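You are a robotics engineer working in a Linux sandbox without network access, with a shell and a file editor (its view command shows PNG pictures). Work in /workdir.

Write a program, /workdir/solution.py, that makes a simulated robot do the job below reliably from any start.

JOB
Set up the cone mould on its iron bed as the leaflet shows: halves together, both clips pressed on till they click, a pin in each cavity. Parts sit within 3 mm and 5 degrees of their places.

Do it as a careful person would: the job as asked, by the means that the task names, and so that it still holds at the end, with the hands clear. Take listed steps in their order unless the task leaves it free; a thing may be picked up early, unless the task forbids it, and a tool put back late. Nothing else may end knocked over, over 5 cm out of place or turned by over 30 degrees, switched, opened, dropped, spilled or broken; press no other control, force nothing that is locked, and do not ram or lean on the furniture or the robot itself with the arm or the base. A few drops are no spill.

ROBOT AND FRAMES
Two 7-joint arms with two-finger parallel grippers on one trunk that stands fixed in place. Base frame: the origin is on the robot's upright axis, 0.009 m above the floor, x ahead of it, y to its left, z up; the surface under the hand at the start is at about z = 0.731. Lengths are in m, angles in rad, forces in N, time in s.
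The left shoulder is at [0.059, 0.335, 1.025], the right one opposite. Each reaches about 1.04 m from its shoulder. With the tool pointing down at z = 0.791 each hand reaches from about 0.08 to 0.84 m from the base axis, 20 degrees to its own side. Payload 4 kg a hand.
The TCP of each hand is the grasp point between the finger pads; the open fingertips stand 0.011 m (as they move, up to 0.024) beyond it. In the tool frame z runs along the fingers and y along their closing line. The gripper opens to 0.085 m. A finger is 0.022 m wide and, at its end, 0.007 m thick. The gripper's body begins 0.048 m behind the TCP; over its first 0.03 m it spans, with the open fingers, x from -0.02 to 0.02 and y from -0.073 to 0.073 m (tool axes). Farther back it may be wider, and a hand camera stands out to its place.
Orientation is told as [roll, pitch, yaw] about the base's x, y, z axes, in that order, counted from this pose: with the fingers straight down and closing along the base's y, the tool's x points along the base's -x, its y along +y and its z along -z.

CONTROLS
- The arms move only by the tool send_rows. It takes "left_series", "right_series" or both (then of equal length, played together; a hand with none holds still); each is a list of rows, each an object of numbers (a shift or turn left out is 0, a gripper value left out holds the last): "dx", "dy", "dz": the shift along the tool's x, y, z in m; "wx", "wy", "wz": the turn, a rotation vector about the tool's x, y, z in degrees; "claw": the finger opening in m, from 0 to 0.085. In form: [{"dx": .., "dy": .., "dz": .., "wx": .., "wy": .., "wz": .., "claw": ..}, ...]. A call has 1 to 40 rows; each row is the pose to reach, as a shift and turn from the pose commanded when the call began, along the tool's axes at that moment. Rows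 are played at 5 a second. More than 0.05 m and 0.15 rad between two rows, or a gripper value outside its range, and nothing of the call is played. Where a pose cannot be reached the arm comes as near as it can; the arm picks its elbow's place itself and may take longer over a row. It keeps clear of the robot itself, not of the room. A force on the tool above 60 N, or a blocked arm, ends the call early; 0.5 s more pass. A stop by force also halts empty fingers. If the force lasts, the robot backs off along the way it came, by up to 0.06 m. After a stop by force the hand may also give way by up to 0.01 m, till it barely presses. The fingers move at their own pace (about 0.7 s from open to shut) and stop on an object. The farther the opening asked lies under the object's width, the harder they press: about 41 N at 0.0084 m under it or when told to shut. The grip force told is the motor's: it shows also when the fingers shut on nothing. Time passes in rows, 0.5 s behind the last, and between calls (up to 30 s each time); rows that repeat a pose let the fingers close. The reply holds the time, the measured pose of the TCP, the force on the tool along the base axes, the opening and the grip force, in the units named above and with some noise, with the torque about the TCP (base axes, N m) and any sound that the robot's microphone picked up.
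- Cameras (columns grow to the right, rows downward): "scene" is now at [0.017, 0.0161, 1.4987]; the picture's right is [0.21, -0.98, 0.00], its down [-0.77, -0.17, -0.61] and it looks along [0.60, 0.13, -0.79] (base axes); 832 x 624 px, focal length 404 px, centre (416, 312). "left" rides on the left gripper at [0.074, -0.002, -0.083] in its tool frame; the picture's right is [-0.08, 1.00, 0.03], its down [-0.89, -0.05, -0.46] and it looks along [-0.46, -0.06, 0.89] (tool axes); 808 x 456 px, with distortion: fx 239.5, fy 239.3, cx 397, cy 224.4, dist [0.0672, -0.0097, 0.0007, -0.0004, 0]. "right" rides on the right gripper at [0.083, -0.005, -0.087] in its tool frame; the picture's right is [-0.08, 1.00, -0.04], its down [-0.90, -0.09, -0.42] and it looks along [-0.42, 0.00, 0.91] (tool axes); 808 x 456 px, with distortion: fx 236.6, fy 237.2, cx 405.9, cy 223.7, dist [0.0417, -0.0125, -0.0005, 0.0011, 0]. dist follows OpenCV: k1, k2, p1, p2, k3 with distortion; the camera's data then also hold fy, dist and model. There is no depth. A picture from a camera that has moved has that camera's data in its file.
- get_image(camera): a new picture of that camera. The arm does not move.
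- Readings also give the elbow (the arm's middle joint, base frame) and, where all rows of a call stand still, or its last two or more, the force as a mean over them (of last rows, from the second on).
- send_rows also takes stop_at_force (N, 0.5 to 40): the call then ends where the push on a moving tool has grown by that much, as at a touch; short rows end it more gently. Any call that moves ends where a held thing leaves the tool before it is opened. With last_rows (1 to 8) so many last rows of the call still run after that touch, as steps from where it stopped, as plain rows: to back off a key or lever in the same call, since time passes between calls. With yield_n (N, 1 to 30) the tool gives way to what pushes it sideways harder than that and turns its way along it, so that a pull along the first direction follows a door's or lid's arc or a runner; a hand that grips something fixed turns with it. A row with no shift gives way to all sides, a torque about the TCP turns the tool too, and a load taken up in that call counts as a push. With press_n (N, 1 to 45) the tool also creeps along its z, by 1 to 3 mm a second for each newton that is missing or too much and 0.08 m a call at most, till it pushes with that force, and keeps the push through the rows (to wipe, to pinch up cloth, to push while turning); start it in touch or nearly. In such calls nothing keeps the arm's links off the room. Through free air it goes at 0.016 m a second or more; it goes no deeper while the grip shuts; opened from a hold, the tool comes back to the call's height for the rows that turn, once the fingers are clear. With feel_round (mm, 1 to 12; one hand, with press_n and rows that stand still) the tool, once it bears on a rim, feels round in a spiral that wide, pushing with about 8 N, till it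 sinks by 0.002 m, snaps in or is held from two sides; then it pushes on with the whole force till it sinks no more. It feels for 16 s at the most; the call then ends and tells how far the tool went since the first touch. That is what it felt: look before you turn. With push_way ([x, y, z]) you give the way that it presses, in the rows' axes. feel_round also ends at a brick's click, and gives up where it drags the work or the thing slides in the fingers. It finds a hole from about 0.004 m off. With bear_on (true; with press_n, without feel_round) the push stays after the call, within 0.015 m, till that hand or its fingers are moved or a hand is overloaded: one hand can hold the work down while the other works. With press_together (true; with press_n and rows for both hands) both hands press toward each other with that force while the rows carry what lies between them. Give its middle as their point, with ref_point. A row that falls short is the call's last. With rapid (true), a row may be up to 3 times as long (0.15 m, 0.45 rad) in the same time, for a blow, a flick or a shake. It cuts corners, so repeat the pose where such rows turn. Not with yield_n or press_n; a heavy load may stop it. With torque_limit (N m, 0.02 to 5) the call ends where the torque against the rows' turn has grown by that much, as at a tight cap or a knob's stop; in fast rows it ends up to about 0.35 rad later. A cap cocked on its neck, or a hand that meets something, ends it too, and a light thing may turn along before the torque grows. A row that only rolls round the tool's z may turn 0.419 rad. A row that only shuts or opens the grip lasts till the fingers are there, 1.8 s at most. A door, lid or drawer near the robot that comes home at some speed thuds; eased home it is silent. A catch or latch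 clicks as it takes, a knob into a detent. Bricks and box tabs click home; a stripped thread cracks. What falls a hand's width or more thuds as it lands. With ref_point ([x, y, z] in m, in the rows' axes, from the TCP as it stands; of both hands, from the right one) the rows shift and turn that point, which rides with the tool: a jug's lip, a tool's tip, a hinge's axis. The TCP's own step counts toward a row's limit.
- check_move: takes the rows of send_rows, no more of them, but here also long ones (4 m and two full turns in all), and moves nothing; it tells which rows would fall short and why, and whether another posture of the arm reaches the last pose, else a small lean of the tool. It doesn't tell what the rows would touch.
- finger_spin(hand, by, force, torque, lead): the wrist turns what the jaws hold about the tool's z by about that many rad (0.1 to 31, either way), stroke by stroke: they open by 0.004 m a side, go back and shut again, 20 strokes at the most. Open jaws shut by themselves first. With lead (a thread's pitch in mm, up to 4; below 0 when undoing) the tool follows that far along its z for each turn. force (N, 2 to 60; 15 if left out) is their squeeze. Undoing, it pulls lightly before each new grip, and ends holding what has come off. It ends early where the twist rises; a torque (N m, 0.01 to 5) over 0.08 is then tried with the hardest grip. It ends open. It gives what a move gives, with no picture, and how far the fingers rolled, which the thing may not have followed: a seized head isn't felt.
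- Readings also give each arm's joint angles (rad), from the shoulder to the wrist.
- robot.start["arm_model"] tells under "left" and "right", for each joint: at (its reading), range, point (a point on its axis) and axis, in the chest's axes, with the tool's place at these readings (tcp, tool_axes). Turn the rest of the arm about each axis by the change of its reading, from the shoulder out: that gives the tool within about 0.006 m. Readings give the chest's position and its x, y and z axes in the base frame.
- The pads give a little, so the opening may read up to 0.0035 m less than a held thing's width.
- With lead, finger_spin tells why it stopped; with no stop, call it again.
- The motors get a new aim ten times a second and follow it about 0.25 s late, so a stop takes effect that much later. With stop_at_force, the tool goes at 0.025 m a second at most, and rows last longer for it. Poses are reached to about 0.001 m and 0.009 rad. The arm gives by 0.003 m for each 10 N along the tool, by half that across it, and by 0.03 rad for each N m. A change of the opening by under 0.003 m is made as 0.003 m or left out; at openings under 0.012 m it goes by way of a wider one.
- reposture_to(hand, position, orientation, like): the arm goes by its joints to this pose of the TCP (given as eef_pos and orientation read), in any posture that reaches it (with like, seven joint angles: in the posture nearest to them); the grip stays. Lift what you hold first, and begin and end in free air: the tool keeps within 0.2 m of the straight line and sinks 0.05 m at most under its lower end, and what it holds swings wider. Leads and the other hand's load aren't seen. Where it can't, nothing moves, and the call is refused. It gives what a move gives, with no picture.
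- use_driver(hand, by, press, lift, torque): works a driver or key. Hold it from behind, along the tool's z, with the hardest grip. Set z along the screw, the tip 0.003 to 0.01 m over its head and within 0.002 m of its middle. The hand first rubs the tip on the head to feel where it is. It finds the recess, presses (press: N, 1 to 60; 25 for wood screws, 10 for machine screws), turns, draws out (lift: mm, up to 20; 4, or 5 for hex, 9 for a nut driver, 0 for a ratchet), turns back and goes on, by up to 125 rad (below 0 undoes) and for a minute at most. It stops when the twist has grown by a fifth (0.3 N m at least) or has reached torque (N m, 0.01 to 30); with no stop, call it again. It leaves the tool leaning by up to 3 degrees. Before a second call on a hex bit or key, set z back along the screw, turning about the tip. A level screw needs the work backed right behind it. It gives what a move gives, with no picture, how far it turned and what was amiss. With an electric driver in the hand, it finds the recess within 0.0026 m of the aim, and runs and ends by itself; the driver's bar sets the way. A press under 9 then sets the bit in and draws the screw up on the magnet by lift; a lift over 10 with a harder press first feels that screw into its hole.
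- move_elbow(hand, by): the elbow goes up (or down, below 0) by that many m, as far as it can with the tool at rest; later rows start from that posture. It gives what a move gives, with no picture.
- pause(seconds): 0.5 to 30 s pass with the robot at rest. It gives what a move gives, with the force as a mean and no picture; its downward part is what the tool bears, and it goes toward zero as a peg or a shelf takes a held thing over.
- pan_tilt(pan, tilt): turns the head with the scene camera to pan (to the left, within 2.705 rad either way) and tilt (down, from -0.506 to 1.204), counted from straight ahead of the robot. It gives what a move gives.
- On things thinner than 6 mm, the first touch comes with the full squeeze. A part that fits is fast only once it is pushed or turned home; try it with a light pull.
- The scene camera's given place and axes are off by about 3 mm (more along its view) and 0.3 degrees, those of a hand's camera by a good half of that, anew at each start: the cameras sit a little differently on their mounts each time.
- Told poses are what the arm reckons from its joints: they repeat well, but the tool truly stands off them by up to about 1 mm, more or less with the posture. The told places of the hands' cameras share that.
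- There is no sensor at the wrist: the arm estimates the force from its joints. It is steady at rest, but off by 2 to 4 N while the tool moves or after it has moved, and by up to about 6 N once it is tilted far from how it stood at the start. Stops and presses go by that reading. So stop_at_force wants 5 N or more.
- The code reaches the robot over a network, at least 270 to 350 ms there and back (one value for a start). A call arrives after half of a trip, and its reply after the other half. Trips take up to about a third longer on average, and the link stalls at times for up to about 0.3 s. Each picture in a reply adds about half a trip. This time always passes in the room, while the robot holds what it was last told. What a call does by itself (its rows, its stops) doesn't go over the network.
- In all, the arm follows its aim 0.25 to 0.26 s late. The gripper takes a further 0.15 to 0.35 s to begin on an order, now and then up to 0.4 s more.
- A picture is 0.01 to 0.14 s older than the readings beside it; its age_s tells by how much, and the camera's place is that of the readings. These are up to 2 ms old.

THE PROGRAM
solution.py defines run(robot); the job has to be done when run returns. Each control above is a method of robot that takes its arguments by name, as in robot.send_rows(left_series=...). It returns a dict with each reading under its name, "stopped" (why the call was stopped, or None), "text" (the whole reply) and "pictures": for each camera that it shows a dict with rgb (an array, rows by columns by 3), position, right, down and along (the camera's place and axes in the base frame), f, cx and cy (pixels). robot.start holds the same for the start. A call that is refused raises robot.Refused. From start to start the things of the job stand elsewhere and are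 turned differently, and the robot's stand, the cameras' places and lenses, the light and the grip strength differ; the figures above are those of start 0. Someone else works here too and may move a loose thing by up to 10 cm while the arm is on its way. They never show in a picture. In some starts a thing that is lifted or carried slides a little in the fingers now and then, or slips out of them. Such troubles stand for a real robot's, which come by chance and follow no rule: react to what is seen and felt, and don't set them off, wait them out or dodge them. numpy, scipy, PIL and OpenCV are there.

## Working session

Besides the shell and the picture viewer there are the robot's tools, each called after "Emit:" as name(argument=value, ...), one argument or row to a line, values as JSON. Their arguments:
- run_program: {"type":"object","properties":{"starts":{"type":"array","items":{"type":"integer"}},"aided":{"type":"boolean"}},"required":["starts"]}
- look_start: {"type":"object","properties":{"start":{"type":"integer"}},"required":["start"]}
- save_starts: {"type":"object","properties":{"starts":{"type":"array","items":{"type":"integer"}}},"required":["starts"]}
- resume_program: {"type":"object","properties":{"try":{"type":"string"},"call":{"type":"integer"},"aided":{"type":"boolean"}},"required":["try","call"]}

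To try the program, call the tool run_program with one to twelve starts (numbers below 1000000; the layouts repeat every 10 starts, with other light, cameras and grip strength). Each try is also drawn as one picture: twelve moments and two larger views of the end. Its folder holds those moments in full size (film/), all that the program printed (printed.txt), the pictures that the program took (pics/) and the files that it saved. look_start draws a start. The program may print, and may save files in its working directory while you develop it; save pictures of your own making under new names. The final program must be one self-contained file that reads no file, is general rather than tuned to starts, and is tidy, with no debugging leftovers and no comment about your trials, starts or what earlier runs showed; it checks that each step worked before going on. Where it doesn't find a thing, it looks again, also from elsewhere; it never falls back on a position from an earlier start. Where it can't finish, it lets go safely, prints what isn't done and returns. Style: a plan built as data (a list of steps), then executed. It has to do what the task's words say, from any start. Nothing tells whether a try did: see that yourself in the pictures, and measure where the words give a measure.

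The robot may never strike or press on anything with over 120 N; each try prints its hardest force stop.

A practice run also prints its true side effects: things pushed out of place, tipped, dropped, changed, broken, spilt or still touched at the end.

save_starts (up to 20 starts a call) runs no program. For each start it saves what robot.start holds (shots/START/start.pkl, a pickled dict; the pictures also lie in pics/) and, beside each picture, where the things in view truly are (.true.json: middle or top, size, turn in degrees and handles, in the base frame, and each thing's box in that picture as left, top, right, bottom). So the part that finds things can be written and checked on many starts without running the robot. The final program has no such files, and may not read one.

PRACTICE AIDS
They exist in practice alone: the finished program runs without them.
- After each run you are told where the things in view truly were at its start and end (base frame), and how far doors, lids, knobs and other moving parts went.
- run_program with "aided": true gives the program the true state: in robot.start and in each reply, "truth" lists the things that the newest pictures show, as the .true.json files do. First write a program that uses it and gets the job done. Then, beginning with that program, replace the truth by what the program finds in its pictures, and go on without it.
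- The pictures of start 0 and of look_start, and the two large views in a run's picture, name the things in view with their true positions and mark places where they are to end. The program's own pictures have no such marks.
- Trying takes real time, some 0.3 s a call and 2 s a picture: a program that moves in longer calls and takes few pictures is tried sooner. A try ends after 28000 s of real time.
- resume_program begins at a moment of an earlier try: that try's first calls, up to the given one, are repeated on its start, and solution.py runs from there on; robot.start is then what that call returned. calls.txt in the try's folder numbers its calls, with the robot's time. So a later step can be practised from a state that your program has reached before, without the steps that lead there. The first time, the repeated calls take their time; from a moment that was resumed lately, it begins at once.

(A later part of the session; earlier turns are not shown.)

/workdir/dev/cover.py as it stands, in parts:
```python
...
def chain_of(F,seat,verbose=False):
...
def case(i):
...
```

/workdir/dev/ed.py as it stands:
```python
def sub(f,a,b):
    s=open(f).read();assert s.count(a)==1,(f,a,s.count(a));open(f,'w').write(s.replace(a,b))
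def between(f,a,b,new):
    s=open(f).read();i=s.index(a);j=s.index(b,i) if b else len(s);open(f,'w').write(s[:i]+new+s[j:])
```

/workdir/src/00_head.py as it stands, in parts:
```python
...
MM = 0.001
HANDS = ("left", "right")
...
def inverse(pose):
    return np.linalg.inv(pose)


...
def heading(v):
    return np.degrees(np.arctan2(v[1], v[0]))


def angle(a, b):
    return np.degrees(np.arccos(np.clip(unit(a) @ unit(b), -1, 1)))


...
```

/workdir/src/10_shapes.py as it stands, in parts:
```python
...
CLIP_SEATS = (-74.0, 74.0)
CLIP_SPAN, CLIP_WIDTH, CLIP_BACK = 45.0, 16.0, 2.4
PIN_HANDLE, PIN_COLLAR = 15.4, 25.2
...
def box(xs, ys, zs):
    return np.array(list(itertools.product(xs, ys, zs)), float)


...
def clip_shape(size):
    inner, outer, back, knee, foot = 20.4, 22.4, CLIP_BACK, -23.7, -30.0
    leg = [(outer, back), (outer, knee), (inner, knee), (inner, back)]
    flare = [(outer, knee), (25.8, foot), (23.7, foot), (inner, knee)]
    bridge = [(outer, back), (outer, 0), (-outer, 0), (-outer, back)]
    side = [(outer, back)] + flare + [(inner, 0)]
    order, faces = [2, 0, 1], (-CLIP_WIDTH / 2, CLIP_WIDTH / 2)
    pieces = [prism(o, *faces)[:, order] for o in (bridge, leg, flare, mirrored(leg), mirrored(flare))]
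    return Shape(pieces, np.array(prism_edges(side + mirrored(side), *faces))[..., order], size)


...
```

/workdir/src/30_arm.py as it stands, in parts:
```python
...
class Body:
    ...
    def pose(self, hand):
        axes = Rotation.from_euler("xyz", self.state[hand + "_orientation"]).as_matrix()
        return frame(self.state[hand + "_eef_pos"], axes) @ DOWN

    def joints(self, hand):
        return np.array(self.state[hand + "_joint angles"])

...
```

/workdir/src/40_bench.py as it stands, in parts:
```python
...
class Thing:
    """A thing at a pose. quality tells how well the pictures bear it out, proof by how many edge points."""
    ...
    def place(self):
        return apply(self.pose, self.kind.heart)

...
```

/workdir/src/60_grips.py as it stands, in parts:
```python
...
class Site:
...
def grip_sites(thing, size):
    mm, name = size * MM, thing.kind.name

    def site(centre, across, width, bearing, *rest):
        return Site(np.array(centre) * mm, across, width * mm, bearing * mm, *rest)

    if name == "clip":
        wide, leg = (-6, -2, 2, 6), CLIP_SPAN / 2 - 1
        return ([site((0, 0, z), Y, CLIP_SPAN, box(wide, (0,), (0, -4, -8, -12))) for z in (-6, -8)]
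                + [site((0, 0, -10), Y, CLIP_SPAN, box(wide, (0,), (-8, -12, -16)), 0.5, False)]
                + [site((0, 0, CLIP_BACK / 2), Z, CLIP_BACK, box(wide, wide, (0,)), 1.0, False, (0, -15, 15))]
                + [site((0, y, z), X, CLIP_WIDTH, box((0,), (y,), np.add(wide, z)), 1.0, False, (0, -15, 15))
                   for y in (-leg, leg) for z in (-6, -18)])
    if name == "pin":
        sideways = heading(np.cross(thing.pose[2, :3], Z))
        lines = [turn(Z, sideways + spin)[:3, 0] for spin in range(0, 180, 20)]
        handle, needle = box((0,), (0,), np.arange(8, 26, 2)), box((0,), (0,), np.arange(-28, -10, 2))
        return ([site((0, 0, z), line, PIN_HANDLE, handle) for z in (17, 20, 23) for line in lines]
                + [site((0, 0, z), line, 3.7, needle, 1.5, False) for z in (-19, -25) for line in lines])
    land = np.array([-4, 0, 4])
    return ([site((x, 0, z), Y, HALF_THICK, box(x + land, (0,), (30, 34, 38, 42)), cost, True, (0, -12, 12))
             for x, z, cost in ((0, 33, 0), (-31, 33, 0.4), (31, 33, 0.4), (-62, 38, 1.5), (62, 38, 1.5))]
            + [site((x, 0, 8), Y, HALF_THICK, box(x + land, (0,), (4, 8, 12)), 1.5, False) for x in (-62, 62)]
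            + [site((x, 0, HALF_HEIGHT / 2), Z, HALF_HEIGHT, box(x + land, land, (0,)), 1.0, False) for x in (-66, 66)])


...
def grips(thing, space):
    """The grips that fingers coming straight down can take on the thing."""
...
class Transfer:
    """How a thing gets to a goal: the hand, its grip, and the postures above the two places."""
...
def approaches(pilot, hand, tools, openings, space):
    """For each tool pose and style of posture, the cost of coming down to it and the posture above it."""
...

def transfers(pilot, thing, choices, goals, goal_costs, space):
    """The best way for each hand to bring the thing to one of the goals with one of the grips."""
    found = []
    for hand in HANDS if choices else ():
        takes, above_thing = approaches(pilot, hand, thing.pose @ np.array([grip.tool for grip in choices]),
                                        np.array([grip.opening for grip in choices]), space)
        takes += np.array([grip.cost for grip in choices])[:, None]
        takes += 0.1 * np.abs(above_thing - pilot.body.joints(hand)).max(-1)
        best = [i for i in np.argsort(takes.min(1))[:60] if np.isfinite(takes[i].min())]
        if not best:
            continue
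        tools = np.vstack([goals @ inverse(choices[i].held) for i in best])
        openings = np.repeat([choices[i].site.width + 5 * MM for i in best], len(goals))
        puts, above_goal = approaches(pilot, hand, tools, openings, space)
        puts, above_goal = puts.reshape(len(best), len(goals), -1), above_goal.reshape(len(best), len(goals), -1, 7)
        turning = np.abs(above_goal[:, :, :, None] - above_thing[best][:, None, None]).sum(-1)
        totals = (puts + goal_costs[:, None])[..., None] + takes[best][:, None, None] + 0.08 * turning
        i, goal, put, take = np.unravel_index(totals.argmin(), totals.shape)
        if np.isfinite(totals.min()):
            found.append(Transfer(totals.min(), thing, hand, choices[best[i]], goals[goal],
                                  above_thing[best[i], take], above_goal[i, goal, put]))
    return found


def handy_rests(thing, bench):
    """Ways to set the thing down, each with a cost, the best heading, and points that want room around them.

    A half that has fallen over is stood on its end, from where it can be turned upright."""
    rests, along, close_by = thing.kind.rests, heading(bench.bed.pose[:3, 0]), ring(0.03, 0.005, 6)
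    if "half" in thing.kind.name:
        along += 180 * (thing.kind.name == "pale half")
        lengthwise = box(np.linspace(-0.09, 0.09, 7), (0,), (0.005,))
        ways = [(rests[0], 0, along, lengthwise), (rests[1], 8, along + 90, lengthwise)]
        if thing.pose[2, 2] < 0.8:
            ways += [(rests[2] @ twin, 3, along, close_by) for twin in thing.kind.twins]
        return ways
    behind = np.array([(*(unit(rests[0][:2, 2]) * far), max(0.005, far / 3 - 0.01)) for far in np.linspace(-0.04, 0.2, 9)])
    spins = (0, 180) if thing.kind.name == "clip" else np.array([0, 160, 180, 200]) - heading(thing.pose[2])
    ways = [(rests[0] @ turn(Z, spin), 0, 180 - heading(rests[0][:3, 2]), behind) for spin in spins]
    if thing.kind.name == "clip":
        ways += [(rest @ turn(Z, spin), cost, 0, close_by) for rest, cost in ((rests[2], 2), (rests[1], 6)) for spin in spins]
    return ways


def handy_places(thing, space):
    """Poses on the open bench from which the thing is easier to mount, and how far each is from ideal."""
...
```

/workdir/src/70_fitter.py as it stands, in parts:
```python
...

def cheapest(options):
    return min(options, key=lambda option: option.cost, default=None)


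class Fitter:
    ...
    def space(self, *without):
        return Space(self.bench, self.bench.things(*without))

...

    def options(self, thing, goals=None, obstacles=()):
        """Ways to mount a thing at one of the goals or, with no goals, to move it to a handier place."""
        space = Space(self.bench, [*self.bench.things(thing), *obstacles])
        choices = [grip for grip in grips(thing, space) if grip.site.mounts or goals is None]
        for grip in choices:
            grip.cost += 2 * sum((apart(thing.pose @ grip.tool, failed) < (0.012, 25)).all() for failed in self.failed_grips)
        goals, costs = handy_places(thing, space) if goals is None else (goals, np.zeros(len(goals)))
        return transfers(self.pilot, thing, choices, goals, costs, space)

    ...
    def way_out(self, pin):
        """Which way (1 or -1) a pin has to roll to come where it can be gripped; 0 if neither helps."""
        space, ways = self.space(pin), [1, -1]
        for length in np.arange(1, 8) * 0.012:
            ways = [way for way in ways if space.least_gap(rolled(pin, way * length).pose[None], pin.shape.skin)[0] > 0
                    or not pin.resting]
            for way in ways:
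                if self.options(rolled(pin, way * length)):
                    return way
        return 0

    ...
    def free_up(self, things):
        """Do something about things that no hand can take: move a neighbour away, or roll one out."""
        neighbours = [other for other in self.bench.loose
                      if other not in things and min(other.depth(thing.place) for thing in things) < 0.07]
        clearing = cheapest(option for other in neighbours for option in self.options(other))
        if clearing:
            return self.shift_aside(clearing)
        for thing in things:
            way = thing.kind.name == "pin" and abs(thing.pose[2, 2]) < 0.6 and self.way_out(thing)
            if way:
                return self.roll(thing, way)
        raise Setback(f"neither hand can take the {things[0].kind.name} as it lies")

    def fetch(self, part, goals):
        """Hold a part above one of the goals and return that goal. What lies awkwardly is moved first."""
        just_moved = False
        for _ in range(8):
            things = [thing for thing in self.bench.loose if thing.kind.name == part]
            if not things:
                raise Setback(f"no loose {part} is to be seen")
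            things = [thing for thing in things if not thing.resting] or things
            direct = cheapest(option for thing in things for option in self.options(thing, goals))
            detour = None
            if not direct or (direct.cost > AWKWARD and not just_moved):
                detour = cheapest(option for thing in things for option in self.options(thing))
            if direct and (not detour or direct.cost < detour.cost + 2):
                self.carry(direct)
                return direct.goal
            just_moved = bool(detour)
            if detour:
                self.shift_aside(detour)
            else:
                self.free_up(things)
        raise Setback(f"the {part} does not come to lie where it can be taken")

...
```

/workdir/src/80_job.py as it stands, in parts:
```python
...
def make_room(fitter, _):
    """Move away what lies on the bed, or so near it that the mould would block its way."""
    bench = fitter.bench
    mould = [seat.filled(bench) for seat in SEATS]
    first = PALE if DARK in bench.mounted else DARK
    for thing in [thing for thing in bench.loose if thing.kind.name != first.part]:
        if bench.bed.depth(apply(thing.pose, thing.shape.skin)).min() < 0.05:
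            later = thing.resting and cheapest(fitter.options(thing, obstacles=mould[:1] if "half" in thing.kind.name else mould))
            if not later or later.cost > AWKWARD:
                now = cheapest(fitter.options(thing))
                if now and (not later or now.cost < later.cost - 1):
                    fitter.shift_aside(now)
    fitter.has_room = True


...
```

```bash
cd /workdir && cat /tmp/bash_jobs.1000/159edcbf9749/stdout | tail -n +13; kill -- -$(cat /tmp/bash_jobs.1000/159edcbf9749/pid) 2>/dev/null; cat dev/ed.py dev/ex10.py dev/lib.py dev/ex15.py dev/stock.py dev/insp.py dev/trace.py dev/log.sh dev/ev.sh dev/top.py
```

```text
def sub(f,a,b):
    s=open(f).read();assert s.count(a)==1,(f,a,s.count(a));open(f,'w').write(s.replace(a,b))
def between(f,a,b,new):
    s=open(f).read();i=s.index(a);j=s.index(b,i) if b else len(s);open(f,'w').write(s[:i]+new+s[j:])
from lib import *
def fitter_at(run,n):
    run=rundir(run);F=Fitter(FakeRobot(pickle.load(open(run+'/start.pkl','rb'))))
    F.bench=bench_at(run,n)
    for h in HANDS: F.body.state[h+'_joint angles']=F.pilot.parked[h]
    return F
def describe(t):
    if not t: return None
    T=t.thing.pose@t.grip.tool;G=t.goal@inverse(t.grip.held)
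    return '%s %s>%s %.1f %s c%s o%.0f tilt %.0f>%.0f az %.0f>%.0f g%.1f'%(t.thing.kind.name,t.thing.place.round(3),t.goal[:3,3].round(3),t.cost,t.hand[0],(t.grip.site.centre*1e3).round().astype(int)[[0,2]],(t.grip.opening-t.grip.site.width)*1e3,angle(T[:3,2],-Z)*np.sign(T[2,0]),angle(G[:3,2],-Z)*np.sign(G[2,0]),heading(T[:3,2]),heading(G[:3,2]),t.grip.cost)
if __name__=='__main__':
  for run,n,xy in (('start46',0,(0.694,0.016)),('start47',280,(0.687,0.335))):
    F=fitter_at(run,n);B=F.bench
    t=min(B.loose,key=lambda t:norm(t.place[:2]-xy));print(t.place,apply(inverse(B.bed.pose),t.place),[round(float(o.depth(t.place)),3) for o in B.fixed])
    S=F.space(t);G=grips(t,S)
    for g in sorted(G,key=lambda g:g.cost)[:12]:
        T=t.pose@g.tool
        c=[approaches(F.pilot,h,T[None],np.array([g.opening]),S)[0].min().round(1) for h in HANDS]
        print('%.1f z%.0f o%.0f tilt %.0f roll %.0f'%(g.cost,g.site.centre[2]/MM,(g.opening-g.site.width)/MM,np.degrees(np.arcsin(T[2,0])),np.degrees(np.arcsin(T[2,1]))),c,'fing',S.least_gap(T[None],finger_points(g.opening)),'bulk',S.least_gap(T[None],F.pilot.bulk_points('left',g.opening)))
    print(len(G),describe(cheapest(F.options(t))))
import glob,pickle,sys,json,time,os
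PIXEL_ORIGIN=0.5
for f in sorted(glob.glob('/workdir/src/*.py')): exec(compile(open(f).read(),f,'exec'))
from mont import mont
np.set_printoptions(precision=4,suppress=True,linewidth=160)
R0=np.diag([-1.,1,-1])
def draw(view,items,zoom=3,size=None,pad=25):
    pts=[]
    for shape,pose in items:
        m=match_edges(shape,view,inverse(view.pose)@pose,2)
        pts.append((view.project(apply(pose,m.points)),m))
    allp=np.vstack([p for p,m in pts]+[view.project(apply(pose,shape.middle[None]),True) for shape,pose in items])
    h,w=view.open.shape
    x0,y0=np.clip(allp.min(0)-pad,0,[w-20,h-20]).astype(int);x1,y1=np.clip(allp.max(0)+pad,[x0+10,y0+10],[w,h]).astype(int)
    if size: zoom=min(size[0]/(x1-x0),size[1]/(y1-y0))
    im=(255*(np.clip(view.image[y0:y1,x0:x1,::-1],0,255)/255.)**0.7).astype(np.uint8)
    im=cv2.resize(im,None,fx=zoom,fy=zoom,interpolation=cv2.INTER_CUBIC)
    for p,m in pts:
        for q,o,wt in zip(p,m.offsets,m.weights):
            cv2.circle(im,tuple(np.rint((q-[x0,y0]+0.5)*zoom-0.5).astype(int)),1,(0,255,0) if abs(o)<0.8 and wt>0.2 else (255,0,255),-1)
    return im
class FakeRobot:
    class Refused(Exception): pass
    def __init__(s,start): s.start=start
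def records(run):
    out=[]
    with open(run+'/shots.pkl','rb') as f:
        while True:
            try: out.append(pickle.load(f))
            except EOFError: return out
def load(run,which=None,fixes=True):
    b=Body(FakeRobot(pickle.load(open(run+'/start.pkl','rb'))));vs=[]
    for n,cam,pic,st,fx in records(run):
        if which is not None and n not in which: continue
        pic=dict(pic);pic['rgb']=cv2.imdecode(pic['rgb'],1);b.state.update(st)
        if fixes: b.fixes=fx
        v=b.view(cam,pic);v.n=n;v.st=st;vs.append(v)
    return b,vs
def truth(i):
    seen={}
    for k in (i%10,i%10+10):
      for c in ['scene','left','right']:
        for t in json.load(open(f'/workdir/shots/{k}/pics/000_{c}.true.json'))['things']: seen[(t['name'],tuple(np.round(t['centre'],2)))]=t
    return list(seen.values())
def true_z(i): return [t for t in truth(i) if 'dark' in t['name']][0]['foot_top_z'][0]
def true_s(i): return [t for t in truth(i) if 'dark' in t['name']][0]['size'][0]/0.170
def world(i):
    F=pickle.load(open('/workdir/dev/found.pkl','rb'))[i]
    b,vs=load(f'runs/005_start{i}')
    B=Bench(F[0],F[1]);B.left,B.back,B.front=F[4]
    for v,p in zip(vs,F[3]):v.pose=p
    B.fixed.append(Thing(Kind('leaflet',Shape([p/MM for p in F[5]]),mimics=("wood", "brass", "red", "black")),F[2][1][1]))
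    B.fixed.append(Thing(B.kinds['rack'],F[2][2][1]))
    B.loose=[Thing(B.kinds['dark half' if d=='dark' else n],p) for (n,p),d in zip(F[2][3:],F[6]) if d!='burr']
    for v in vs:B.tint(v)
    return b,vs,B
def rundir(p): return sorted(glob.glob('/workdir/runs/*%s'%p))[-1]
def bench_at(run,n):
    recs=[]
    with open(run+'/bench.pkl','rb') as f:
        while True:
            try: recs.append(pickle.load(f))
            except EOFError: break
    _,size,bounds,lf,fixed,mounted,loose,clutter,load=[r for r in recs if r[0]>=n][0]
    B=Bench(fixed[0][1],size);B.left,B.back,B.front=bounds;B.clutter=clutter
    B.kinds['leaflet']=Kind('leaflet',Shape([p/MM for p in lf]),mimics=("wood", "brass", "red", "black"))
    T=lambda d:Thing(B.kinds[d[0]],d[1],resting=d[2])
    B.fixed+=[T(d) for d in fixed[1:]];B.mounted={SEATS[i]:T(d) for i,d in mounted.items()};B.loose=[T(d) for d in loose];B.load=load and T(load)
    return B
def sub(f,a,b):
    s=open(f).read();assert s.count(a)==1,(f,a,s.count(a));open(f,'w').write(s.replace(a,b))
from cover import *
for run,lo,hi,seat in (('015_start40',142,158,CLIPS[1]),('015_start45',46,61,DARK),('015_start48',58,74,DARK),('015_start53',63,78,DARK)):
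    F=fitter_at(run,hi-3);B=F.bench
    b,vs=load(rundir(run),range(lo,hi));[B.tint(v) for v in vs];t0=time.time();F.take_stock(vs)
    print('%.0fs'%(time.time()-t0),[(t.kind.name[:2],round(float(t.quality),2),t.resting) for t in B.loose])
    ok,log=chain_of(F,seat,True);print(ok,*log,sep='\n  ')
"""replay all stock-takings"""
from ex10 import *
import re
from multiprocessing import Pool
cv2.setNumThreads(1)
def jobs(pat):
    for run in sorted(glob.glob('runs/'+pat)):
        ims=[];last=None
        for l in open(run+'/log.txt'):
            if ' image ' in l: ims.append(int(re.findall(r'#(\d+)',l)[0]))
            if l.startswith('stock'):
                key=sorted(tuple(np.round(np.array(x.split(),float)[:2]/0.05)) for x in re.findall(r'\[(.*?)\]',l))
                if key!=last: yield run,ims[-7:]
                last=key
def one(job):
    run,ims=job
    F=fitter_at(run.split('/')[1],ims[-1]);B=F.bench;old=B.loose
    b,vs=load(run,ims)
    if ims[0]<10:
        fx=records(run)[7][4]
        for v in vs: v.pose=v.told@fx[v.camera]
    [B.tint(v) for v in vs];t0=time.time();ranks={}
    L0=B.leads
    def leads(k,e): ranks[k.name[-4:]]=L0(k,e);return ranks[k.name[-4:]]
    B.leads=leads
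    F.take_stock(vs)
    s=' '.join('%s%.0f%s/%d%s'%(t.kind.name[0].upper() if 'half' in t.kind.name else t.kind.name[0],t.quality*100,'' if t.resting else 'F',np.argmax(t.depth(ranks[t.kind.name[-4:]])<0.015),'' if any(norm(o.place-t.place)<0.003 and o.kind is t.kind for o in old) else ' NEW%s'%t.place.round(3)) for t in B.loose)
    return '%s %d %.0fs %s %s'%(run[5:],ims[0],time.time()-t0,s,'MISSING %d'%(8-len(B.mounted)-len(B.loose)) if len(B.mounted)+len(B.loose)<8 else '')
if __name__=='__main__':
    with Pool(2) as p:
        for s in p.imap(one,list(jobs(sys.argv[1]))): print(s,flush=True)
"""replay all inspections of the runs, wary or not"""
from ex10 import *
import re,io,contextlib
rows=[]
for run in sorted(glob.glob('runs/'+sys.argv[1])):
    L=open(run+'/log.txt').read().split('\n');ims=[];fresh=True;groups=[]
    for i,l in enumerate(L):
        if ' image ' in l:
            if not fresh: ims=[]
            fresh=True;ims.append(int(re.findall(r'#(\d+)',l)[0]))
        elif l.startswith('inspect'):
            if fresh: groups.append((list(ims),[]))
            groups[-1][1].append(l);fresh=False
        elif not l.startswith('   #'): fresh=False
    multi=0
    for ims,ls in groups:
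        if len(ims)>2:
            multi+=1
            if multi>2: continue
        F=fitter_at(run.split('/')[1],ims[-1]);B=F.bench
        b,vs=load(run,ims);[B.tint(v) for v in vs];m0=dict(B.mounted)
        if len(ims)>1: seats=SEATS
        else:
            parts=[re.findall(r'inspect (.*) q',l)[0] for l in ls];seats=[]
            for p in parts:
                if p=='pin': seats.append([s for s in PINS[::-1] if s not in m0][0])
                elif p=='clip': seats.append([s for s in CLIPS if s in m0][-1])
                else: seats.append(DARK if 'dark' in p else PALE)
        s=''
        for seat in seats:
            o=io.StringIO()
            with contextlib.redirect_stdout(o): F.inspect(seat,vs)
            there=seat in m0 or len(ims)==1
            rows.append((seat.part,there,min(len(ims),3),float(re.findall(r'q(\S+)',o.getvalue())[0]),seat in B.mounted,run[-2:],ims[-1],o.getvalue().strip().split(' q')[1]))
for k in sorted({r[:3] for r in rows}):
    R=sorted([r for r in rows if r[:3]==k],key=lambda r:r[3]*(1 if k[1] else -1))
    print(k,len(R),'wrong',[r[5:] for r in R if r[4]!=k[1]][:3],'med',R[len(R)//2][3],'worst',[r[5:] for r in R[:2]])
import pickle,time
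np.set_printoptions(precision=3,suppress=True,linewidth=200)
_call=Body.call; _n=[0]
def call(self,control,**a):
    t=time.time()
    try: r=_call(self,control,**a)
    except Setback as e:
        print('REFUSED',e,np.round(a.get('position',0),3),self.joints(a.get('hand','left')),np.round(a.get('like',0),2)); raise
    _n[0]+=1
    h=a.get('hand') or ('left' if 'left_series' in a else 'right' if 'right_series' in a else None)
    if control=='get_image':
        st={k:v for k,v in self.state.items() if k not in('pictures',)}
        pic=dict(r['pictures'][a['camera']]); pic['rgb']=cv2.imencode('.png',np.asarray(pic['rgb']))[1]
        pickle.dump((_n[0],a['camera'],pic,st,dict(self.fixes)),open('shots.pkl','ab'))
        print('   #%d image %s'%(_n[0],a['camera']))
    elif h and control!='check_move':
        rows=a.get(h+'_series')
        extra=[l for l in r['text'].split('\n') if not l.startswith(('left_','right_','time','chest','head','left joints','right joints'))]
        err=''
        if rows:
            l=rows[-1];A=self.aims[h]@nudge(np.r_[l['dx'],l['dy'],l['dz'],np.radians([l['wx'],l['wy'],l['wz']])]);err='e%s'%((self.pose(h)-A)[:3,3]*1e3).round(1)
        print('   #%d %.0f %s %s'%(_n[0],r['time'],control[:4],h[0]),len(rows) if rows else '',(np.array(r[h+'_eef_pos'])*1e3).round(1),err,'F',np.round(r[h+'_contact_force']).astype(int),'w%.1f'%(r[h+'_width']*1e3),*['%s=%s'%(k[:5],v) for k,v in a.items() if k not in('hand','position','orientation','like') and 'series' not in k],*[x.replace('the force on the tool changed by as much as was asked','TOUCH').split('; the commanded')[0] for x in extra],*[k for k in r if k not in self.robot.start and k!='stopped' and 'joints' not in k and 'mean' not in k])
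    else: print('   #%d'%_n[0],control,r['text'][:200].replace('\n',' '))
    return r
Body.call=call
def describe(t):
    T=t.thing.pose@t.grip.tool;G=t.goal@inverse(t.grip.held)
    return '%s %s>%s %.1f %s c%s o%.0f tilt %.0f>%.0f az %.0f>%.0f g%.1f'%(t.thing.kind.name,t.thing.place.round(3),t.goal[:3,3].round(3),t.cost,t.hand[0],(t.grip.site.centre*1e3).round().astype(int)[[0,2]],(t.grip.opening-t.grip.site.width)*1e3,angle(T[:3,2],-Z)*np.sign(T[2,0]),angle(G[:3,2],-Z)*np.sign(G[2,0]),heading(T[:3,2]),heading(G[:3,2]),t.grip.cost)
_stock=Fitter.take_stock
def stock(self,views):
    t=time.time();_stock(self,views)
    print('stock %.0fs'%(time.time()-t),' | '.join('%s q%.2f%s %s'%(x.kind.name[:4],x.quality,'' if x.resting else ' FREE',x.place.round(3)) for x in self.bench.loose))
    keep(self)
Fitter.take_stock=stock
def keep(F):
    B=F.bench;d=lambda t:(t.kind.name,t.pose,t.resting)
    pickle.dump((_n[0],B.size,(B.left,B.back,B.front),B.fixed[1].shape.pieces,[d(t) for t in B.fixed],{SEATS.index(s):d(t) for s,t in B.mounted.items()},[d(t) for t in B.loose],B.clutter,F.load and d(F.load)),open('bench.pkl','ab'))
_look=Fitter.look
def look(self):
    v=_look(self);keep(self);return v
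Fitter.look=look
class Tee:
    def __init__(s,f,o):s.f,s.o,s.b=f,o,''
    def write(s,t):
        s.f.write(t);s.b+=t
        while '\n' in s.b:
            l,s.b=s.b.split('\n',1)
            if l.startswith(('Not done','The cone','standing','EXC')+tuple(p.text for p in PLAN)): s.o.write('#%d %s\n'%(_n[0],l[:150]))
    def flush(s):pass
def logged(f):
    def run(robot):
        import sys,traceback
        out=sys.stdout; sys.stdout=Tee(open('log.txt','w',buffering=1),out)
        pickle.dump({k:v for k,v in robot.start.items()},open('start.pkl','wb'))
        try: f(robot)
        except Exception as e: traceback.print_exc(file=sys.stdout); print('EXC',repr(e))
        sys.stdout=out
    return run
#!/bin/bash
for s in "$@"; do d=$(ls -d /workdir/runs/*_start$s | tail -1); echo "== $d"; grep -v '^   #\|^STEP' $d/log.txt | cut -c1-170; done
#!/bin/bash
# events only
for s in "$@"; do d=$(ls -d /workdir/runs/*_start$s | tail -1); echo "== $d"; grep -v '^   #\|^STEP\|^inspect' $d/log.txt | grep -B${B:-2} -A${A:-1} '^[a-z ]*[a-z0-9]: \|^ROLL\|^REFUSED\|^EXC\|^Trace' | cut -c1-200; done
from lib import *
def crop(view,place,r,out=330):
    p=view.project(np.array([place]))[0];k=r*view.focal[0]/norm(view.eye-place)
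    M=np.array([[2*k/out,0,p[0]-k],[0,2*k/out,p[1]-k]])
    im=cv2.warpAffine(view.image,M,(out,out),flags=cv2.INTER_CUBIC|cv2.WARP_INVERSE_MAP)
    return (255*(np.clip(im[...,::-1],0,255)/255.)**0.8).astype(np.uint8)
def near(run,place,lo,hi,r=0.12,k=4):
    b,vs=load(rundir(run),range(lo,hi));place=np.array(place)
    vs=[v for v in vs if v.shows(v.project(place[None]))[0]]
    vs.sort(key=lambda v:norm(v.eye-place)/v.focal[0])
    return [crop(v,place,r) for v in vs[:k]]
if __name__=='__main__':
    a=sys.argv[1:];ims=[]
    for s in a:
        run,x,y,z,lo,hi=s.split(',');row=near(run,[float(x),float(y),float(z)],int(lo),int(hi))
        ims.append(np.hstack(row+[0*row[0]]*(4-len(row))))
    cv2.imwrite('pics/a.png',np.vstack(ims))
```

```bash
cd /workdir && python3 - <<'E'
import sys;sys.path.insert(0,'dev')
from ed import *
sub('src/60_grips.py','''                + [site((0, 0, CLIP_BACK / 2), Z''','''                + [site((0, 0, -29), Y, CLIP_FEET, box(wide, (0,), (-30,)), 1.0, False)]
                + [site((0, 0, CLIP_BACK / 2), Z''')
sub('src/10_shapes.py','CLIP_SPAN, CLIP_WIDTH, CLIP_BACK = 45.0, 16.0, 2.4','CLIP_SPAN, CLIP_FEET, CLIP_WIDTH, CLIP_BACK = 45.0, 51.6, 16.0, 2.4')
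sub('src/10_shapes.py','(25.8, foot)','(CLIP_FEET / 2, foot)')
E
export OMP_NUM_THREADS=1 OPENBLAS_NUM_THREADS=1; cat > dev/ex16.py <<'E'
from cover import *
for i in map(int,sys.argv[2:]):
    F,seat,text,tight=case(i);t0=time.time();ok,log=chain_of(F,seat,True);print(text,ok,'%.0fs'%(time.time()-t0),*log[:4],sep='\n  ')
E
(python3 dev/ex16.py clip 0 6 44 > /tmp/a.txt & python3 dev/ex16.py clip 16 20 27 >/tmp/b.txt; wait); cat /tmp/a.txt /tmp/b.txt
```

```text
0 clip rest1 rack 8 [0.61 0.24]
  False
  39s
  clip [0.614 0.242 0.743]>[0.51  0.095 0.733] 7.6 l c[  0 -18] o24 tilt 0>0 az 131>-90 g1.0
  clip [0.51  0.095 0.743]>[0.51  0.095 0.733] 7.5 r c[  0 -18] o24 tilt 0>0 az 180>180 g1.0
  clip [0.51  0.095 0.743]>[0.51  0.095 0.733] 7.5 r c[  0 -18] o24 tilt 0>0 az 180>180 g1.0
  clip [0.51  0.095 0.743]>[0.51  0.095 0.733] 7.5 r c[  0 -18] o24 tilt 0>0 az 180>180 g1.0
6 clip rest1 leaflet 4 [0.73 0.2 ]
  False
  43s
  clip [0.729 0.2   0.748]>[0.47  0.079 0.738] 7.8 l c[  0 -17] o24 tilt -15>-15 az 51>90 g1.0
  clip [0.47  0.079 0.748]>[0.47  0.079 0.738] 7.6 r c[  0 -17] o24 tilt 0>0 az 0>0 g1.0
  clip [0.47  0.079 0.748]>[0.47  0.079 0.738] 7.6 r c[  0 -17] o24 tilt 0>0 az 0>0 g1.0
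  clip [0.47  0.079 0.748]>[0.47  0.079 0.738] 7.6 r c[  0 -17] o24 tilt 0>0 az 0>0 g1.0
44 clip rest1 rack 74 [0.89 0.27]
  False
  40s
  clip [0.886 0.268 0.761]>[0.515 0.075 0.75 ] 8.2 l c[  0 -30] o24 tilt 30>30 az -32>-150 g1.1
  clip [0.515 0.075 0.761]>[0.515 0.075 0.75 ] 7.5 r c[  0 -19] o24 tilt 0>0 az -135>180 g1.0
  clip [0.515 0.075 0.761]>[0.515 0.075 0.75 ] 7.4 r c[  0 -19] o24 tilt 0>0 az 180>180 g1.0
  clip [0.515 0.075 0.761]>[0.515 0.075 0.75 ] 7.4 r c[  0 -19] o24 tilt 0>0 az 180>180 g1.0
16 clip rest1 leaflet 10 [ 0.76 -0.14]
  False
  39s
  clip [ 0.764 -0.138  0.748]>[0.47  0.079 0.738] 8.2 r c[  0 -27] o24 tilt 30>30 az 25>-0 g1.1
  clip [0.47  0.079 0.748]>[0.47  0.079 0.738] 7.6 r c[  0 -17] o24 tilt 0>0 az 180>180 g1.0
  clip [0.47  0.079 0.748]>[0.47  0.079 0.738] 7.6 r c[  0 -17] o24 tilt 0>0 az 180>180 g1.0
  clip [0.47  0.079 0.748]>[0.47  0.079 0.738] 7.6 r c[  0 -17] o24 tilt 0>0 az 180>180 g1.0
20 clip rest1 leaflet 12 [ 0.84 -0.34]
  False
  43s
  clip [ 0.84  -0.335  0.743]>[0.51  0.095 0.733] 8.1 r c[  0 -30] o24 tilt 30>30 az 6>-0 g1.1
  clip [0.51  0.095 0.743]>[0.51  0.095 0.733] 7.5 r c[  0 -18] o24 tilt 0>0 az 180>180 g1.0
  clip [0.51  0.095 0.743]>[0.51  0.095 0.733] 7.5 r c[  0 -18] o24 tilt 0>0 az 180>180 g1.0
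  clip [0.51  0.095 0.743]>[0.51  0.095 0.733] 7.5 r c[  0 -18] o24 tilt 0>0 az 180>180 g1.0
27 clip rest1 leaflet 8 [0.75 0.04]
  False
  42s
  clip [0.749 0.044 0.752]>[0.523 0.071 0.742] 7.8 r c[  0 -27] o24 tilt -22>-22 az -9>-0 g1.1
  clip [0.523 0.071 0.752]>[0.523 0.071 0.742] 7.4 r c[  0 -17] o24 tilt 0>0 az 180>180 g1.0
  clip [0.523 0.071 0.752]>[0.523 0.071 0.742] 7.4 r c[  0 -17] o24 tilt 0>0 az 180>180 g1.0
  clip [0.523 0.071 0.752]>[0.523 0.071 0.742] 7.4 r c[  0 -17] o24 tilt 0>0 az 180>180 g1.0
```

```bash
cd /workdir && python3 - <<'E'
import sys;sys.path.insert(0,'dev')
from ed import *
sub('src/60_grips.py','''                + [site((0, 0, -10), Y, CLIP_SPAN, box(wide, (0,), (-8, -12, -16)), 0.5, False)]
                + [site((0, 0, -29), Y, CLIP_FEET, box(wide, (0,), (-30,)), 1.0, False)]
''','''                + [site((x, 0, -28), Y, CLIP_FEET, box(wide, (0,), (-30,)), 0.7, False) for x in (-8.5, 0, 8.5)]
''')
E
export OMP_NUM_THREADS=1 OPENBLAS_NUM_THREADS=1
(python3 dev/ex16.py clip 0 6 44 > /tmp/a.txt & python3 dev/ex16.py clip 16 20 27 >/tmp/b.txt; wait); cat /tmp/a.txt /tmp/b.txt
```

```text
0 clip rest1 rack 8 [0.61 0.24]
  False
  43s
  clip [0.614 0.242 0.743]>[0.51  0.095 0.733] 7.6 l c[  0 -18] o24 tilt 0>0 az 131>-90 g1.0
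  clip [0.51  0.095 0.743]>[0.51  0.095 0.733] 7.2 l c[  0 -29] o24 tilt -8>-8 az -180>-180 g0.7
  clip [0.51  0.095 0.743]>[0.51  0.095 0.733] 7.2 l c[  0 -29] o24 tilt -8>-8 az -180>-180 g0.7
  clip [0.51  0.095 0.743]>[0.51  0.095 0.733] 7.2 l c[  0 -29] o24 tilt -8>-8 az -180>-180 g0.7
6 clip rest1 leaflet 4 [0.73 0.2 ]
  True
  6s
  clip [0.729 0.2   0.748]>[0.486 0.073 0.744] 5.1 l c[ -8 -26] o15 tilt 45>-45 az -39>-120 g2.0
  clip [0.49  0.081 0.744]>[ 0.656 -0.049  0.789] 2.0 r c[ 0 -6] o24 tilt 37>-52 az 60>96 g1.0
44 clip rest1 rack 74 [0.89 0.27]
  True
  5s
  clip [0.886 0.268 0.761]>[0.506 0.07  0.756] 3.4 l c[ -9 -29] o24 tilt -45>45 az -32>-150 g1.5
  clip [0.515 0.075 0.756]>[0.685 0.033 0.806] 1.6 l c[ 0 -6] o24 tilt -30>60 az 30>-90 g0.8
16 clip rest1 leaflet 10 [ 0.76 -0.14]
  True
  6s
  clip [ 0.764 -0.138  0.748]>[0.462 0.083 0.744] 3.0 r c[  8 -26] o24 tilt -45>45 az 25>150 g1.3
  clip [0.47  0.079 0.744]>[ 0.656 -0.049  0.789] 2.8 r c[ 0 -8] o24 tilt 60>-30 az -30>96 g1.3
20 clip rest1 leaflet 12 [ 0.84 -0.34]
  True
  6s
  clip [ 0.84  -0.335  0.743]>[0.481 0.1   0.739] 3.7 r c[  9 -29] o24 tilt -45>45 az 6>150 g1.5
  clip [0.49  0.095 0.739]>[ 0.639 -0.006  0.788] 2.6 l c[ 0 -6] o24 tilt -30>60 az -30>-91 g0.8
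27 clip rest1 leaflet 8 [0.75 0.04]
  False
  40s
  clip [0.749 0.044 0.752]>[0.523 0.071 0.742] 7.5 r c[  0 -26] o24 tilt -22>-22 az -9>-0 g0.8
  clip [0.523 0.071 0.752]>[0.523 0.071 0.742] 7.1 l c[  0 -26] o24 tilt -8>-8 az -180>-180 g0.7
  clip [0.523 0.071 0.752]>[0.523 0.071 0.742] 7.1 l c[  0 -26] o24 tilt -8>-8 az -180>-180 g0.7
  clip [0.523 0.071 0.752]>[0.523 0.071 0.742] 7.1 l c[  0 -26] o24 tilt -8>-8 az -180>-180 g0.7
```

```bash
cd /workdir && export OMP_NUM_THREADS=1 OPENBLAS_NUM_THREADS=1; cat > dev/ex17.py <<'E'
from cover import *
for i in (0,27):
    F,seat,text,tight=case(i);B=F.bench;t=B.loose[0];o=cheapest(F.options(t));t=Thing(t.kind,o.goal);B.loose=[t]
    S=F.space(t);G=grips(t,S);goals,costs=handy_places(t,S);print(B.size,t.pose)
    for g in G:
        T=t.pose@g.tool
        if g.site.width>0.047*B.size and 35<angle(T[:3,2],-Z)<55:
            print((g.site.centre/MM).round(),'tilt %.0f az %.0f'%(angle(T[:3,2],-Z)*np.sign(T[2,0]),heading(T[:3,2])),'%.1f'%g.cost,[approaches(F.pilot,h,T[None],np.array([g.opening]),S)[0].min().round(1) for h in HANDS],[(approaches(F.pilot,h,goals[:18]@inverse(g.held),np.full(18,g.site.width+5*MM),S)[0].min(1)+costs[:18]).min().round(1) for h in HANDS])
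E
python3 dev/ex17.py clip
```

```text
1.018936725347079 [[-1.     -0.      0.      0.5102]
 [-0.      1.     -0.      0.0948]
 [ 0.     -0.     -1.      0.733 ]
 [ 0.      0.      0.      1.    ]]
[ -9.   0. -29.] tilt -45 az -0 1.0 [np.float64(0.8), np.float64(0.2)] [np.float64(inf), np.float64(inf)]
[ -9.   0. -29.] tilt -38 az -0 1.1 [np.float64(0.5), np.float64(0.2)] [np.float64(inf), np.float64(inf)]
[ -9.   0. -29.] tilt 38 az -180 1.5 [np.float64(1.6), np.float64(inf)] [np.float64(inf), np.float64(inf)]
[ -9.   0. -29.] tilt 45 az -180 1.5 [np.float64(inf), np.float64(inf)] [np.float64(4.7), np.float64(5.6)]
[ -9.   0. -29.] tilt 52 az -180 1.6 [np.float64(inf), np.float64(inf)] [np.float64(1.9), np.float64(3.6)]
[ -9.   0. -29.] tilt -45 az -180 1.5 [np.float64(inf), np.float64(inf)] [np.float64(0.8), np.float64(1.2)]
[ -9.   0. -29.] tilt -38 az -180 1.5 [np.float64(1.6), np.float64(inf)] [np.float64(4.0), np.float64(1.7)]
[ -9.   0. -29.] tilt 38 az -0 1.1 [np.float64(0.5), np.float64(0.2)] [np.float64(inf), np.float64(inf)]
[ -9.   0. -29.] tilt 45 az -0 1.0 [np.float64(0.8), np.float64(0.2)] [np.float64(inf), np.float64(inf)]
[ -9.   0. -29.] tilt 52 az 0 1.1 [np.float64(1.2), np.float64(0.2)] [np.float64(inf), np.float64(inf)]
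[  0.   0. -29.] tilt -45 az -0 1.0 [np.float64(0.9), np.float64(0.2)] [np.float64(inf), np.float64(inf)]
[  0.   0. -29.] tilt -38 az -0 0.9 [np.float64(0.6), np.float64(0.2)] [np.float64(inf), np.float64(inf)]
[  0.   0. -29.] tilt 38 az -180 0.9 [np.float64(1.3), np.float64(inf)] [np.float64(inf), np.float64(inf)]
[  0.   0. -29.] tilt 45 az -180 1.0 [np.float64(inf), np.float64(inf)] [np.float64(inf), np.float64(inf)]
[  0.   0. -29.] tilt 52 az -180 1.1 [np.float64(inf), np.float64(inf)] [np.float64(inf), np.float64(inf)]
[  0.   0. -29.] tilt -45 az -180 1.0 [np.float64(inf), np.float64(inf)] [np.float64(inf), np.float64(inf)]
[  0.   0. -29.] tilt -38 az -180 0.9 [np.float64(1.3), np.float64(inf)] [np.float64(inf), np.float64(inf)]
[  0.   0. -29.] tilt 38 az -0 0.9 [np.float64(0.6), np.float64(0.2)] [np.float64(inf), np.float64(inf)]
[  0.   0. -29.] tilt 45 az -0 1.0 [np.float64(0.9), np.float64(0.2)] [np.float64(inf), np.float64(inf)]
[  0.   0. -29.] tilt 52 az 0 1.1 [np.float64(1.3), np.float64(0.2)] [np.float64(inf), np.float64(inf)]
[  9.   0. -29.] tilt -45 az -0 1.5 [np.float64(1.0), np.float64(0.2)] [np.float64(0.8), np.float64(1.2)]
[  9.   0. -29.] tilt -38 az -0 1.5 [np.float64(0.7), np.float64(0.2)] [np.float64(4.0), np.float64(1.7)]
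[  9.   0. -29.] tilt 38 az -180 1.1 [np.float64(1.0), np.float64(inf)] [np.float64(inf), np.float64(inf)]
[  9.   0. -29.] tilt 45 az -180 1.0 [np.float64(inf), np.float64(inf)] [np.float64(inf), np.float64(inf)]
[  9.   0. -29.] tilt 52 az -180 1.1 [np.float64(inf), np.float64(inf)] [np.float64(inf), np.float64(inf)]
[  9.   0. -29.] tilt -45 az -180 1.0 [np.float64(inf), np.float64(inf)] [np.float64(inf), np.float64(inf)]
[  9.   0. -29.] tilt -38 az -180 1.1 [np.float64(1.0), np.float64(inf)] [np.float64(inf), np.float64(inf)]
[  9.   0. -29.] tilt 38 az -0 1.5 [np.float64(0.7), np.float64(0.2)] [np.float64(inf), np.float64(inf)]
[  9.   0. -29.] tilt 45 az -0 1.5 [np.float64(1.0), np.float64(0.2)] [np.float64(4.7), np.float64(5.6)]
[  9.   0. -29.] tilt 52 az 0 1.6 [np.float64(1.4), np.float64(0.2)] [np.float64(1.9), np.float64(3.6)]
0.9370427383044967 [[-1.     -0.      0.      0.5231]
 [-0.      1.     -0.      0.0714]
 [ 0.     -0.     -1.      0.7423]
 [ 0.      0.      0.      1.    ]]
[ -8.   0. -26.] tilt -45 az -0 1.0 [np.float64(0.4), np.float64(0.2)] [np.float64(inf), np.float64(inf)]
[ -8.   0. -26.] tilt -38 az -0 1.0 [np.float64(0.3), np.float64(0.2)] [np.float64(inf), np.float64(inf)]
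[ -8.   0. -26.] tilt 38 az -180 1.3 [np.float64(inf), np.float64(inf)] [np.float64(inf), np.float64(inf)]
[ -8.   0. -26.] tilt 45 az -180 1.3 [np.float64(inf), np.float64(inf)] [np.float64(4.5), np.float64(2.8)]
[ -8.   0. -26.] tilt 52 az -180 1.5 [np.float64(inf), np.float64(inf)] [np.float64(1.6), np.float64(1.6)]
[ -8.   0. -26.] tilt -45 az -180 1.3 [np.float64(inf), np.float64(inf)] [np.float64(1.5), np.float64(1.6)]
[ -8.   0. -26.] tilt -38 az -180 1.3 [np.float64(inf), np.float64(inf)] [np.float64(1.6), np.float64(1.6)]
[ -8.   0. -26.] tilt 38 az -0 1.0 [np.float64(0.3), np.float64(0.2)] [np.float64(inf), np.float64(inf)]
[ -8.   0. -26.] tilt 45 az -0 1.0 [np.float64(0.4), np.float64(0.2)] [np.float64(inf), np.float64(inf)]
[ -8.   0. -26.] tilt 52 az 0 1.1 [np.float64(0.7), np.float64(0.2)] [np.float64(inf), np.float64(inf)]
[  0.   0. -26.] tilt -45 az -0 1.0 [np.float64(0.5), np.float64(0.2)] [np.float64(inf), np.float64(inf)]
[  0.   0. -26.] tilt -38 az -0 0.9 [np.float64(0.4), np.float64(0.2)] [np.float64(inf), np.float64(inf)]
[  0.   0. -26.] tilt 38 az -180 0.9 [np.float64(inf), np.float64(inf)] [np.float64(inf), np.float64(inf)]
[  0.   0. -26.] tilt 45 az -180 1.0 [np.float64(inf), np.float64(inf)] [np.float64(inf), np.float64(inf)]
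[  0.   0. -26.] tilt 52 az -180 1.1 [np.float64(inf), np.float64(inf)] [np.float64(inf), np.float64(inf)]
[  0.   0. -26.] tilt -45 az -180 1.0 [np.float64(inf), np.float64(inf)] [np.float64(inf), np.float64(inf)]
[  0.   0. -26.] tilt -38 az -180 0.9 [np.float64(inf), np.float64(inf)] [np.float64(inf), np.float64(inf)]
[  0.   0. -26.] tilt 38 az -0 0.9 [np.float64(0.4), np.float64(0.2)] [np.float64(inf), np.float64(inf)]
[  0.   0. -26.] tilt 45 az -0 1.0 [np.float64(0.5), np.float64(0.2)] [np.float64(inf), np.float64(inf)]
[  0.   0. -26.] tilt 52 az 0 1.1 [np.float64(0.8), np.float64(0.2)] [np.float64(inf), np.float64(inf)]
[  8.   0. -26.] tilt -45 az -0 1.3 [np.float64(0.6), np.float64(0.2)] [np.float64(1.5), np.float64(1.6)]
[  8.   0. -26.] tilt -38 az -0 1.3 [np.float64(0.4), np.float64(0.2)] [np.float64(1.6), np.float64(1.6)]
[  8.   0. -26.] tilt 38 az -180 1.0 [np.float64(1.9), np.float64(inf)] [np.float64(inf), np.float64(inf)]
[  8.   0. -26.] tilt 45 az -180 1.0 [np.float64(inf), np.float64(inf)] [np.float64(inf), np.float64(inf)]
[  8.   0. -26.] tilt 52 az -180 1.1 [np.float64(inf), np.float64(inf)] [np.float64(inf), np.float64(inf)]
[  8.   0. -26.] tilt -45 az -180 1.0 [np.float64(inf), np.float64(inf)] [np.float64(inf), np.float64(inf)]
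[  8.   0. -26.] tilt -38 az -180 1.0 [np.float64(1.9), np.float64(inf)] [np.float64(inf), np.float64(inf)]
[  8.   0. -26.] tilt 38 az -0 1.3 [np.float64(0.4), np.float64(0.2)] [np.float64(inf), np.float64(inf)]
[  8.   0. -26.] tilt 45 az -0 1.3 [np.float64(0.6), np.float64(0.2)] [np.float64(4.5), np.float64(2.8)]
[  8.   0. -26.] tilt 52 az 0 1.5 [np.float64(0.9), np.float64(0.2)] [np.float64(1.6), np.float64(1.6)]
```

```bash
cd /workdir && python3 - <<'E'
import sys;sys.path.insert(0,'dev')
from ed import *
between('src/60_grips.py','def transfers(','def handy_rests','''def best_transfer(pilot, thing, choices, goals, goal_costs, space):
    """The best way to bring the thing to one of the goals with one of the grips, or None."""
    best, bound = None, np.inf
    for hand in HANDS if choices else ():
        takes, above_thing = approaches(pilot, hand, thing.pose @ np.array([grip.tool for grip in choices]),
                                        np.array([grip.opening for grip in choices]), space)
        takes += np.array([grip.cost for grip in choices])[:, None]
        takes += 0.1 * np.abs(above_thing - pilot.body.joints(hand)).max(-1)
        at_least = takes.min(1)[:, None] + goal_costs
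        for pairs in np.array_split(np.argsort(at_least, axis=None), at_least.size // 250 + 1):
            grip, goal = np.unravel_index(pairs[at_least.flat[pairs] < bound], at_least.shape)
            if not len(grip):
                break
            puts, above_goal = approaches(pilot, hand, goals[goal] @ inverse([choices[i].held for i in grip]),
                                          np.array([choices[i].site.width + 5 * MM for i in grip]), space)
            turning = np.abs(above_goal[:, :, None] - above_thing[grip, None]).sum(-1)
            totals = (puts + goal_costs[goal, None])[..., None] + takes[grip, None] + 0.08 * turning
            if totals.min() < bound:
                bound, (i, put, take) = totals.min(), np.unravel_index(totals.argmin(), totals.shape)
                best = Transfer(bound, thing, hand, choices[grip[i]], goals[goal[i]], above_thing[grip[i], take], above_goal[i, put])
    return best


''')
f='src/70_fitter.py'
sub(f,'''def cheapest(options):
    return min(options, key=lambda option: option.cost, default=None)''','''def cheapest(transfers):
    return min(filter(None, transfers), key=lambda transfer: transfer.cost, default=None)''')
sub(f,'''    def options(self, thing, goals=None, obstacles=()):
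        """Ways to mount a thing at one of the goals or, with no goals, to move it to a handier place."""''','''    def option(self, thing, goals=None, obstacles=()):
        """The way to mount a thing at one of the goals or, with no goals, to move it to a handier place."""''')
sub(f,'return transfers(self.pilot','return best_transfer(self.pilot')
sub(f,'if self.options(rolled','if self.option(rolled')
sub(f,'cheapest(option for other in neighbours for option in self.options(other))','cheapest(self.option(other) for other in neighbours)')
sub(f,'cheapest(option for thing in things for option in self.options(thing, goals))','cheapest(self.option(thing, goals) for thing in things)')
sub(f,'cheapest(option for thing in things for option in self.options(thing))','cheapest(self.option(thing) for thing in things)')
f='src/80_job.py'
sub(f,'cheapest(fitter.options(thing, obstacles=mould[:1] if "half" in thing.kind.name else mould))','fitter.option(thing, obstacles=mould[:1] if "half" in thing.kind.name else mould)')
sub(f,'cheapest(fitter.options(thing))','fitter.option(thing)')
E
grep -n 'options(' src/*.py; export OMP_NUM_THREADS=1 OPENBLAS_NUM_THREADS=1; time python3 dev/cover.py clip 60; time timeout 450 python3 dev/cover.py half 40
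```

```text
FAIL 28 clip rest0 leaflet 6 [ 0.96 -0.21] 1s 
tight 38 39 open 21 21
real	2m6.213s
user	4m6.266s
sys	0m2.926s

real	7m30.014s
user	0m0.322s
sys	0m0.053s
```

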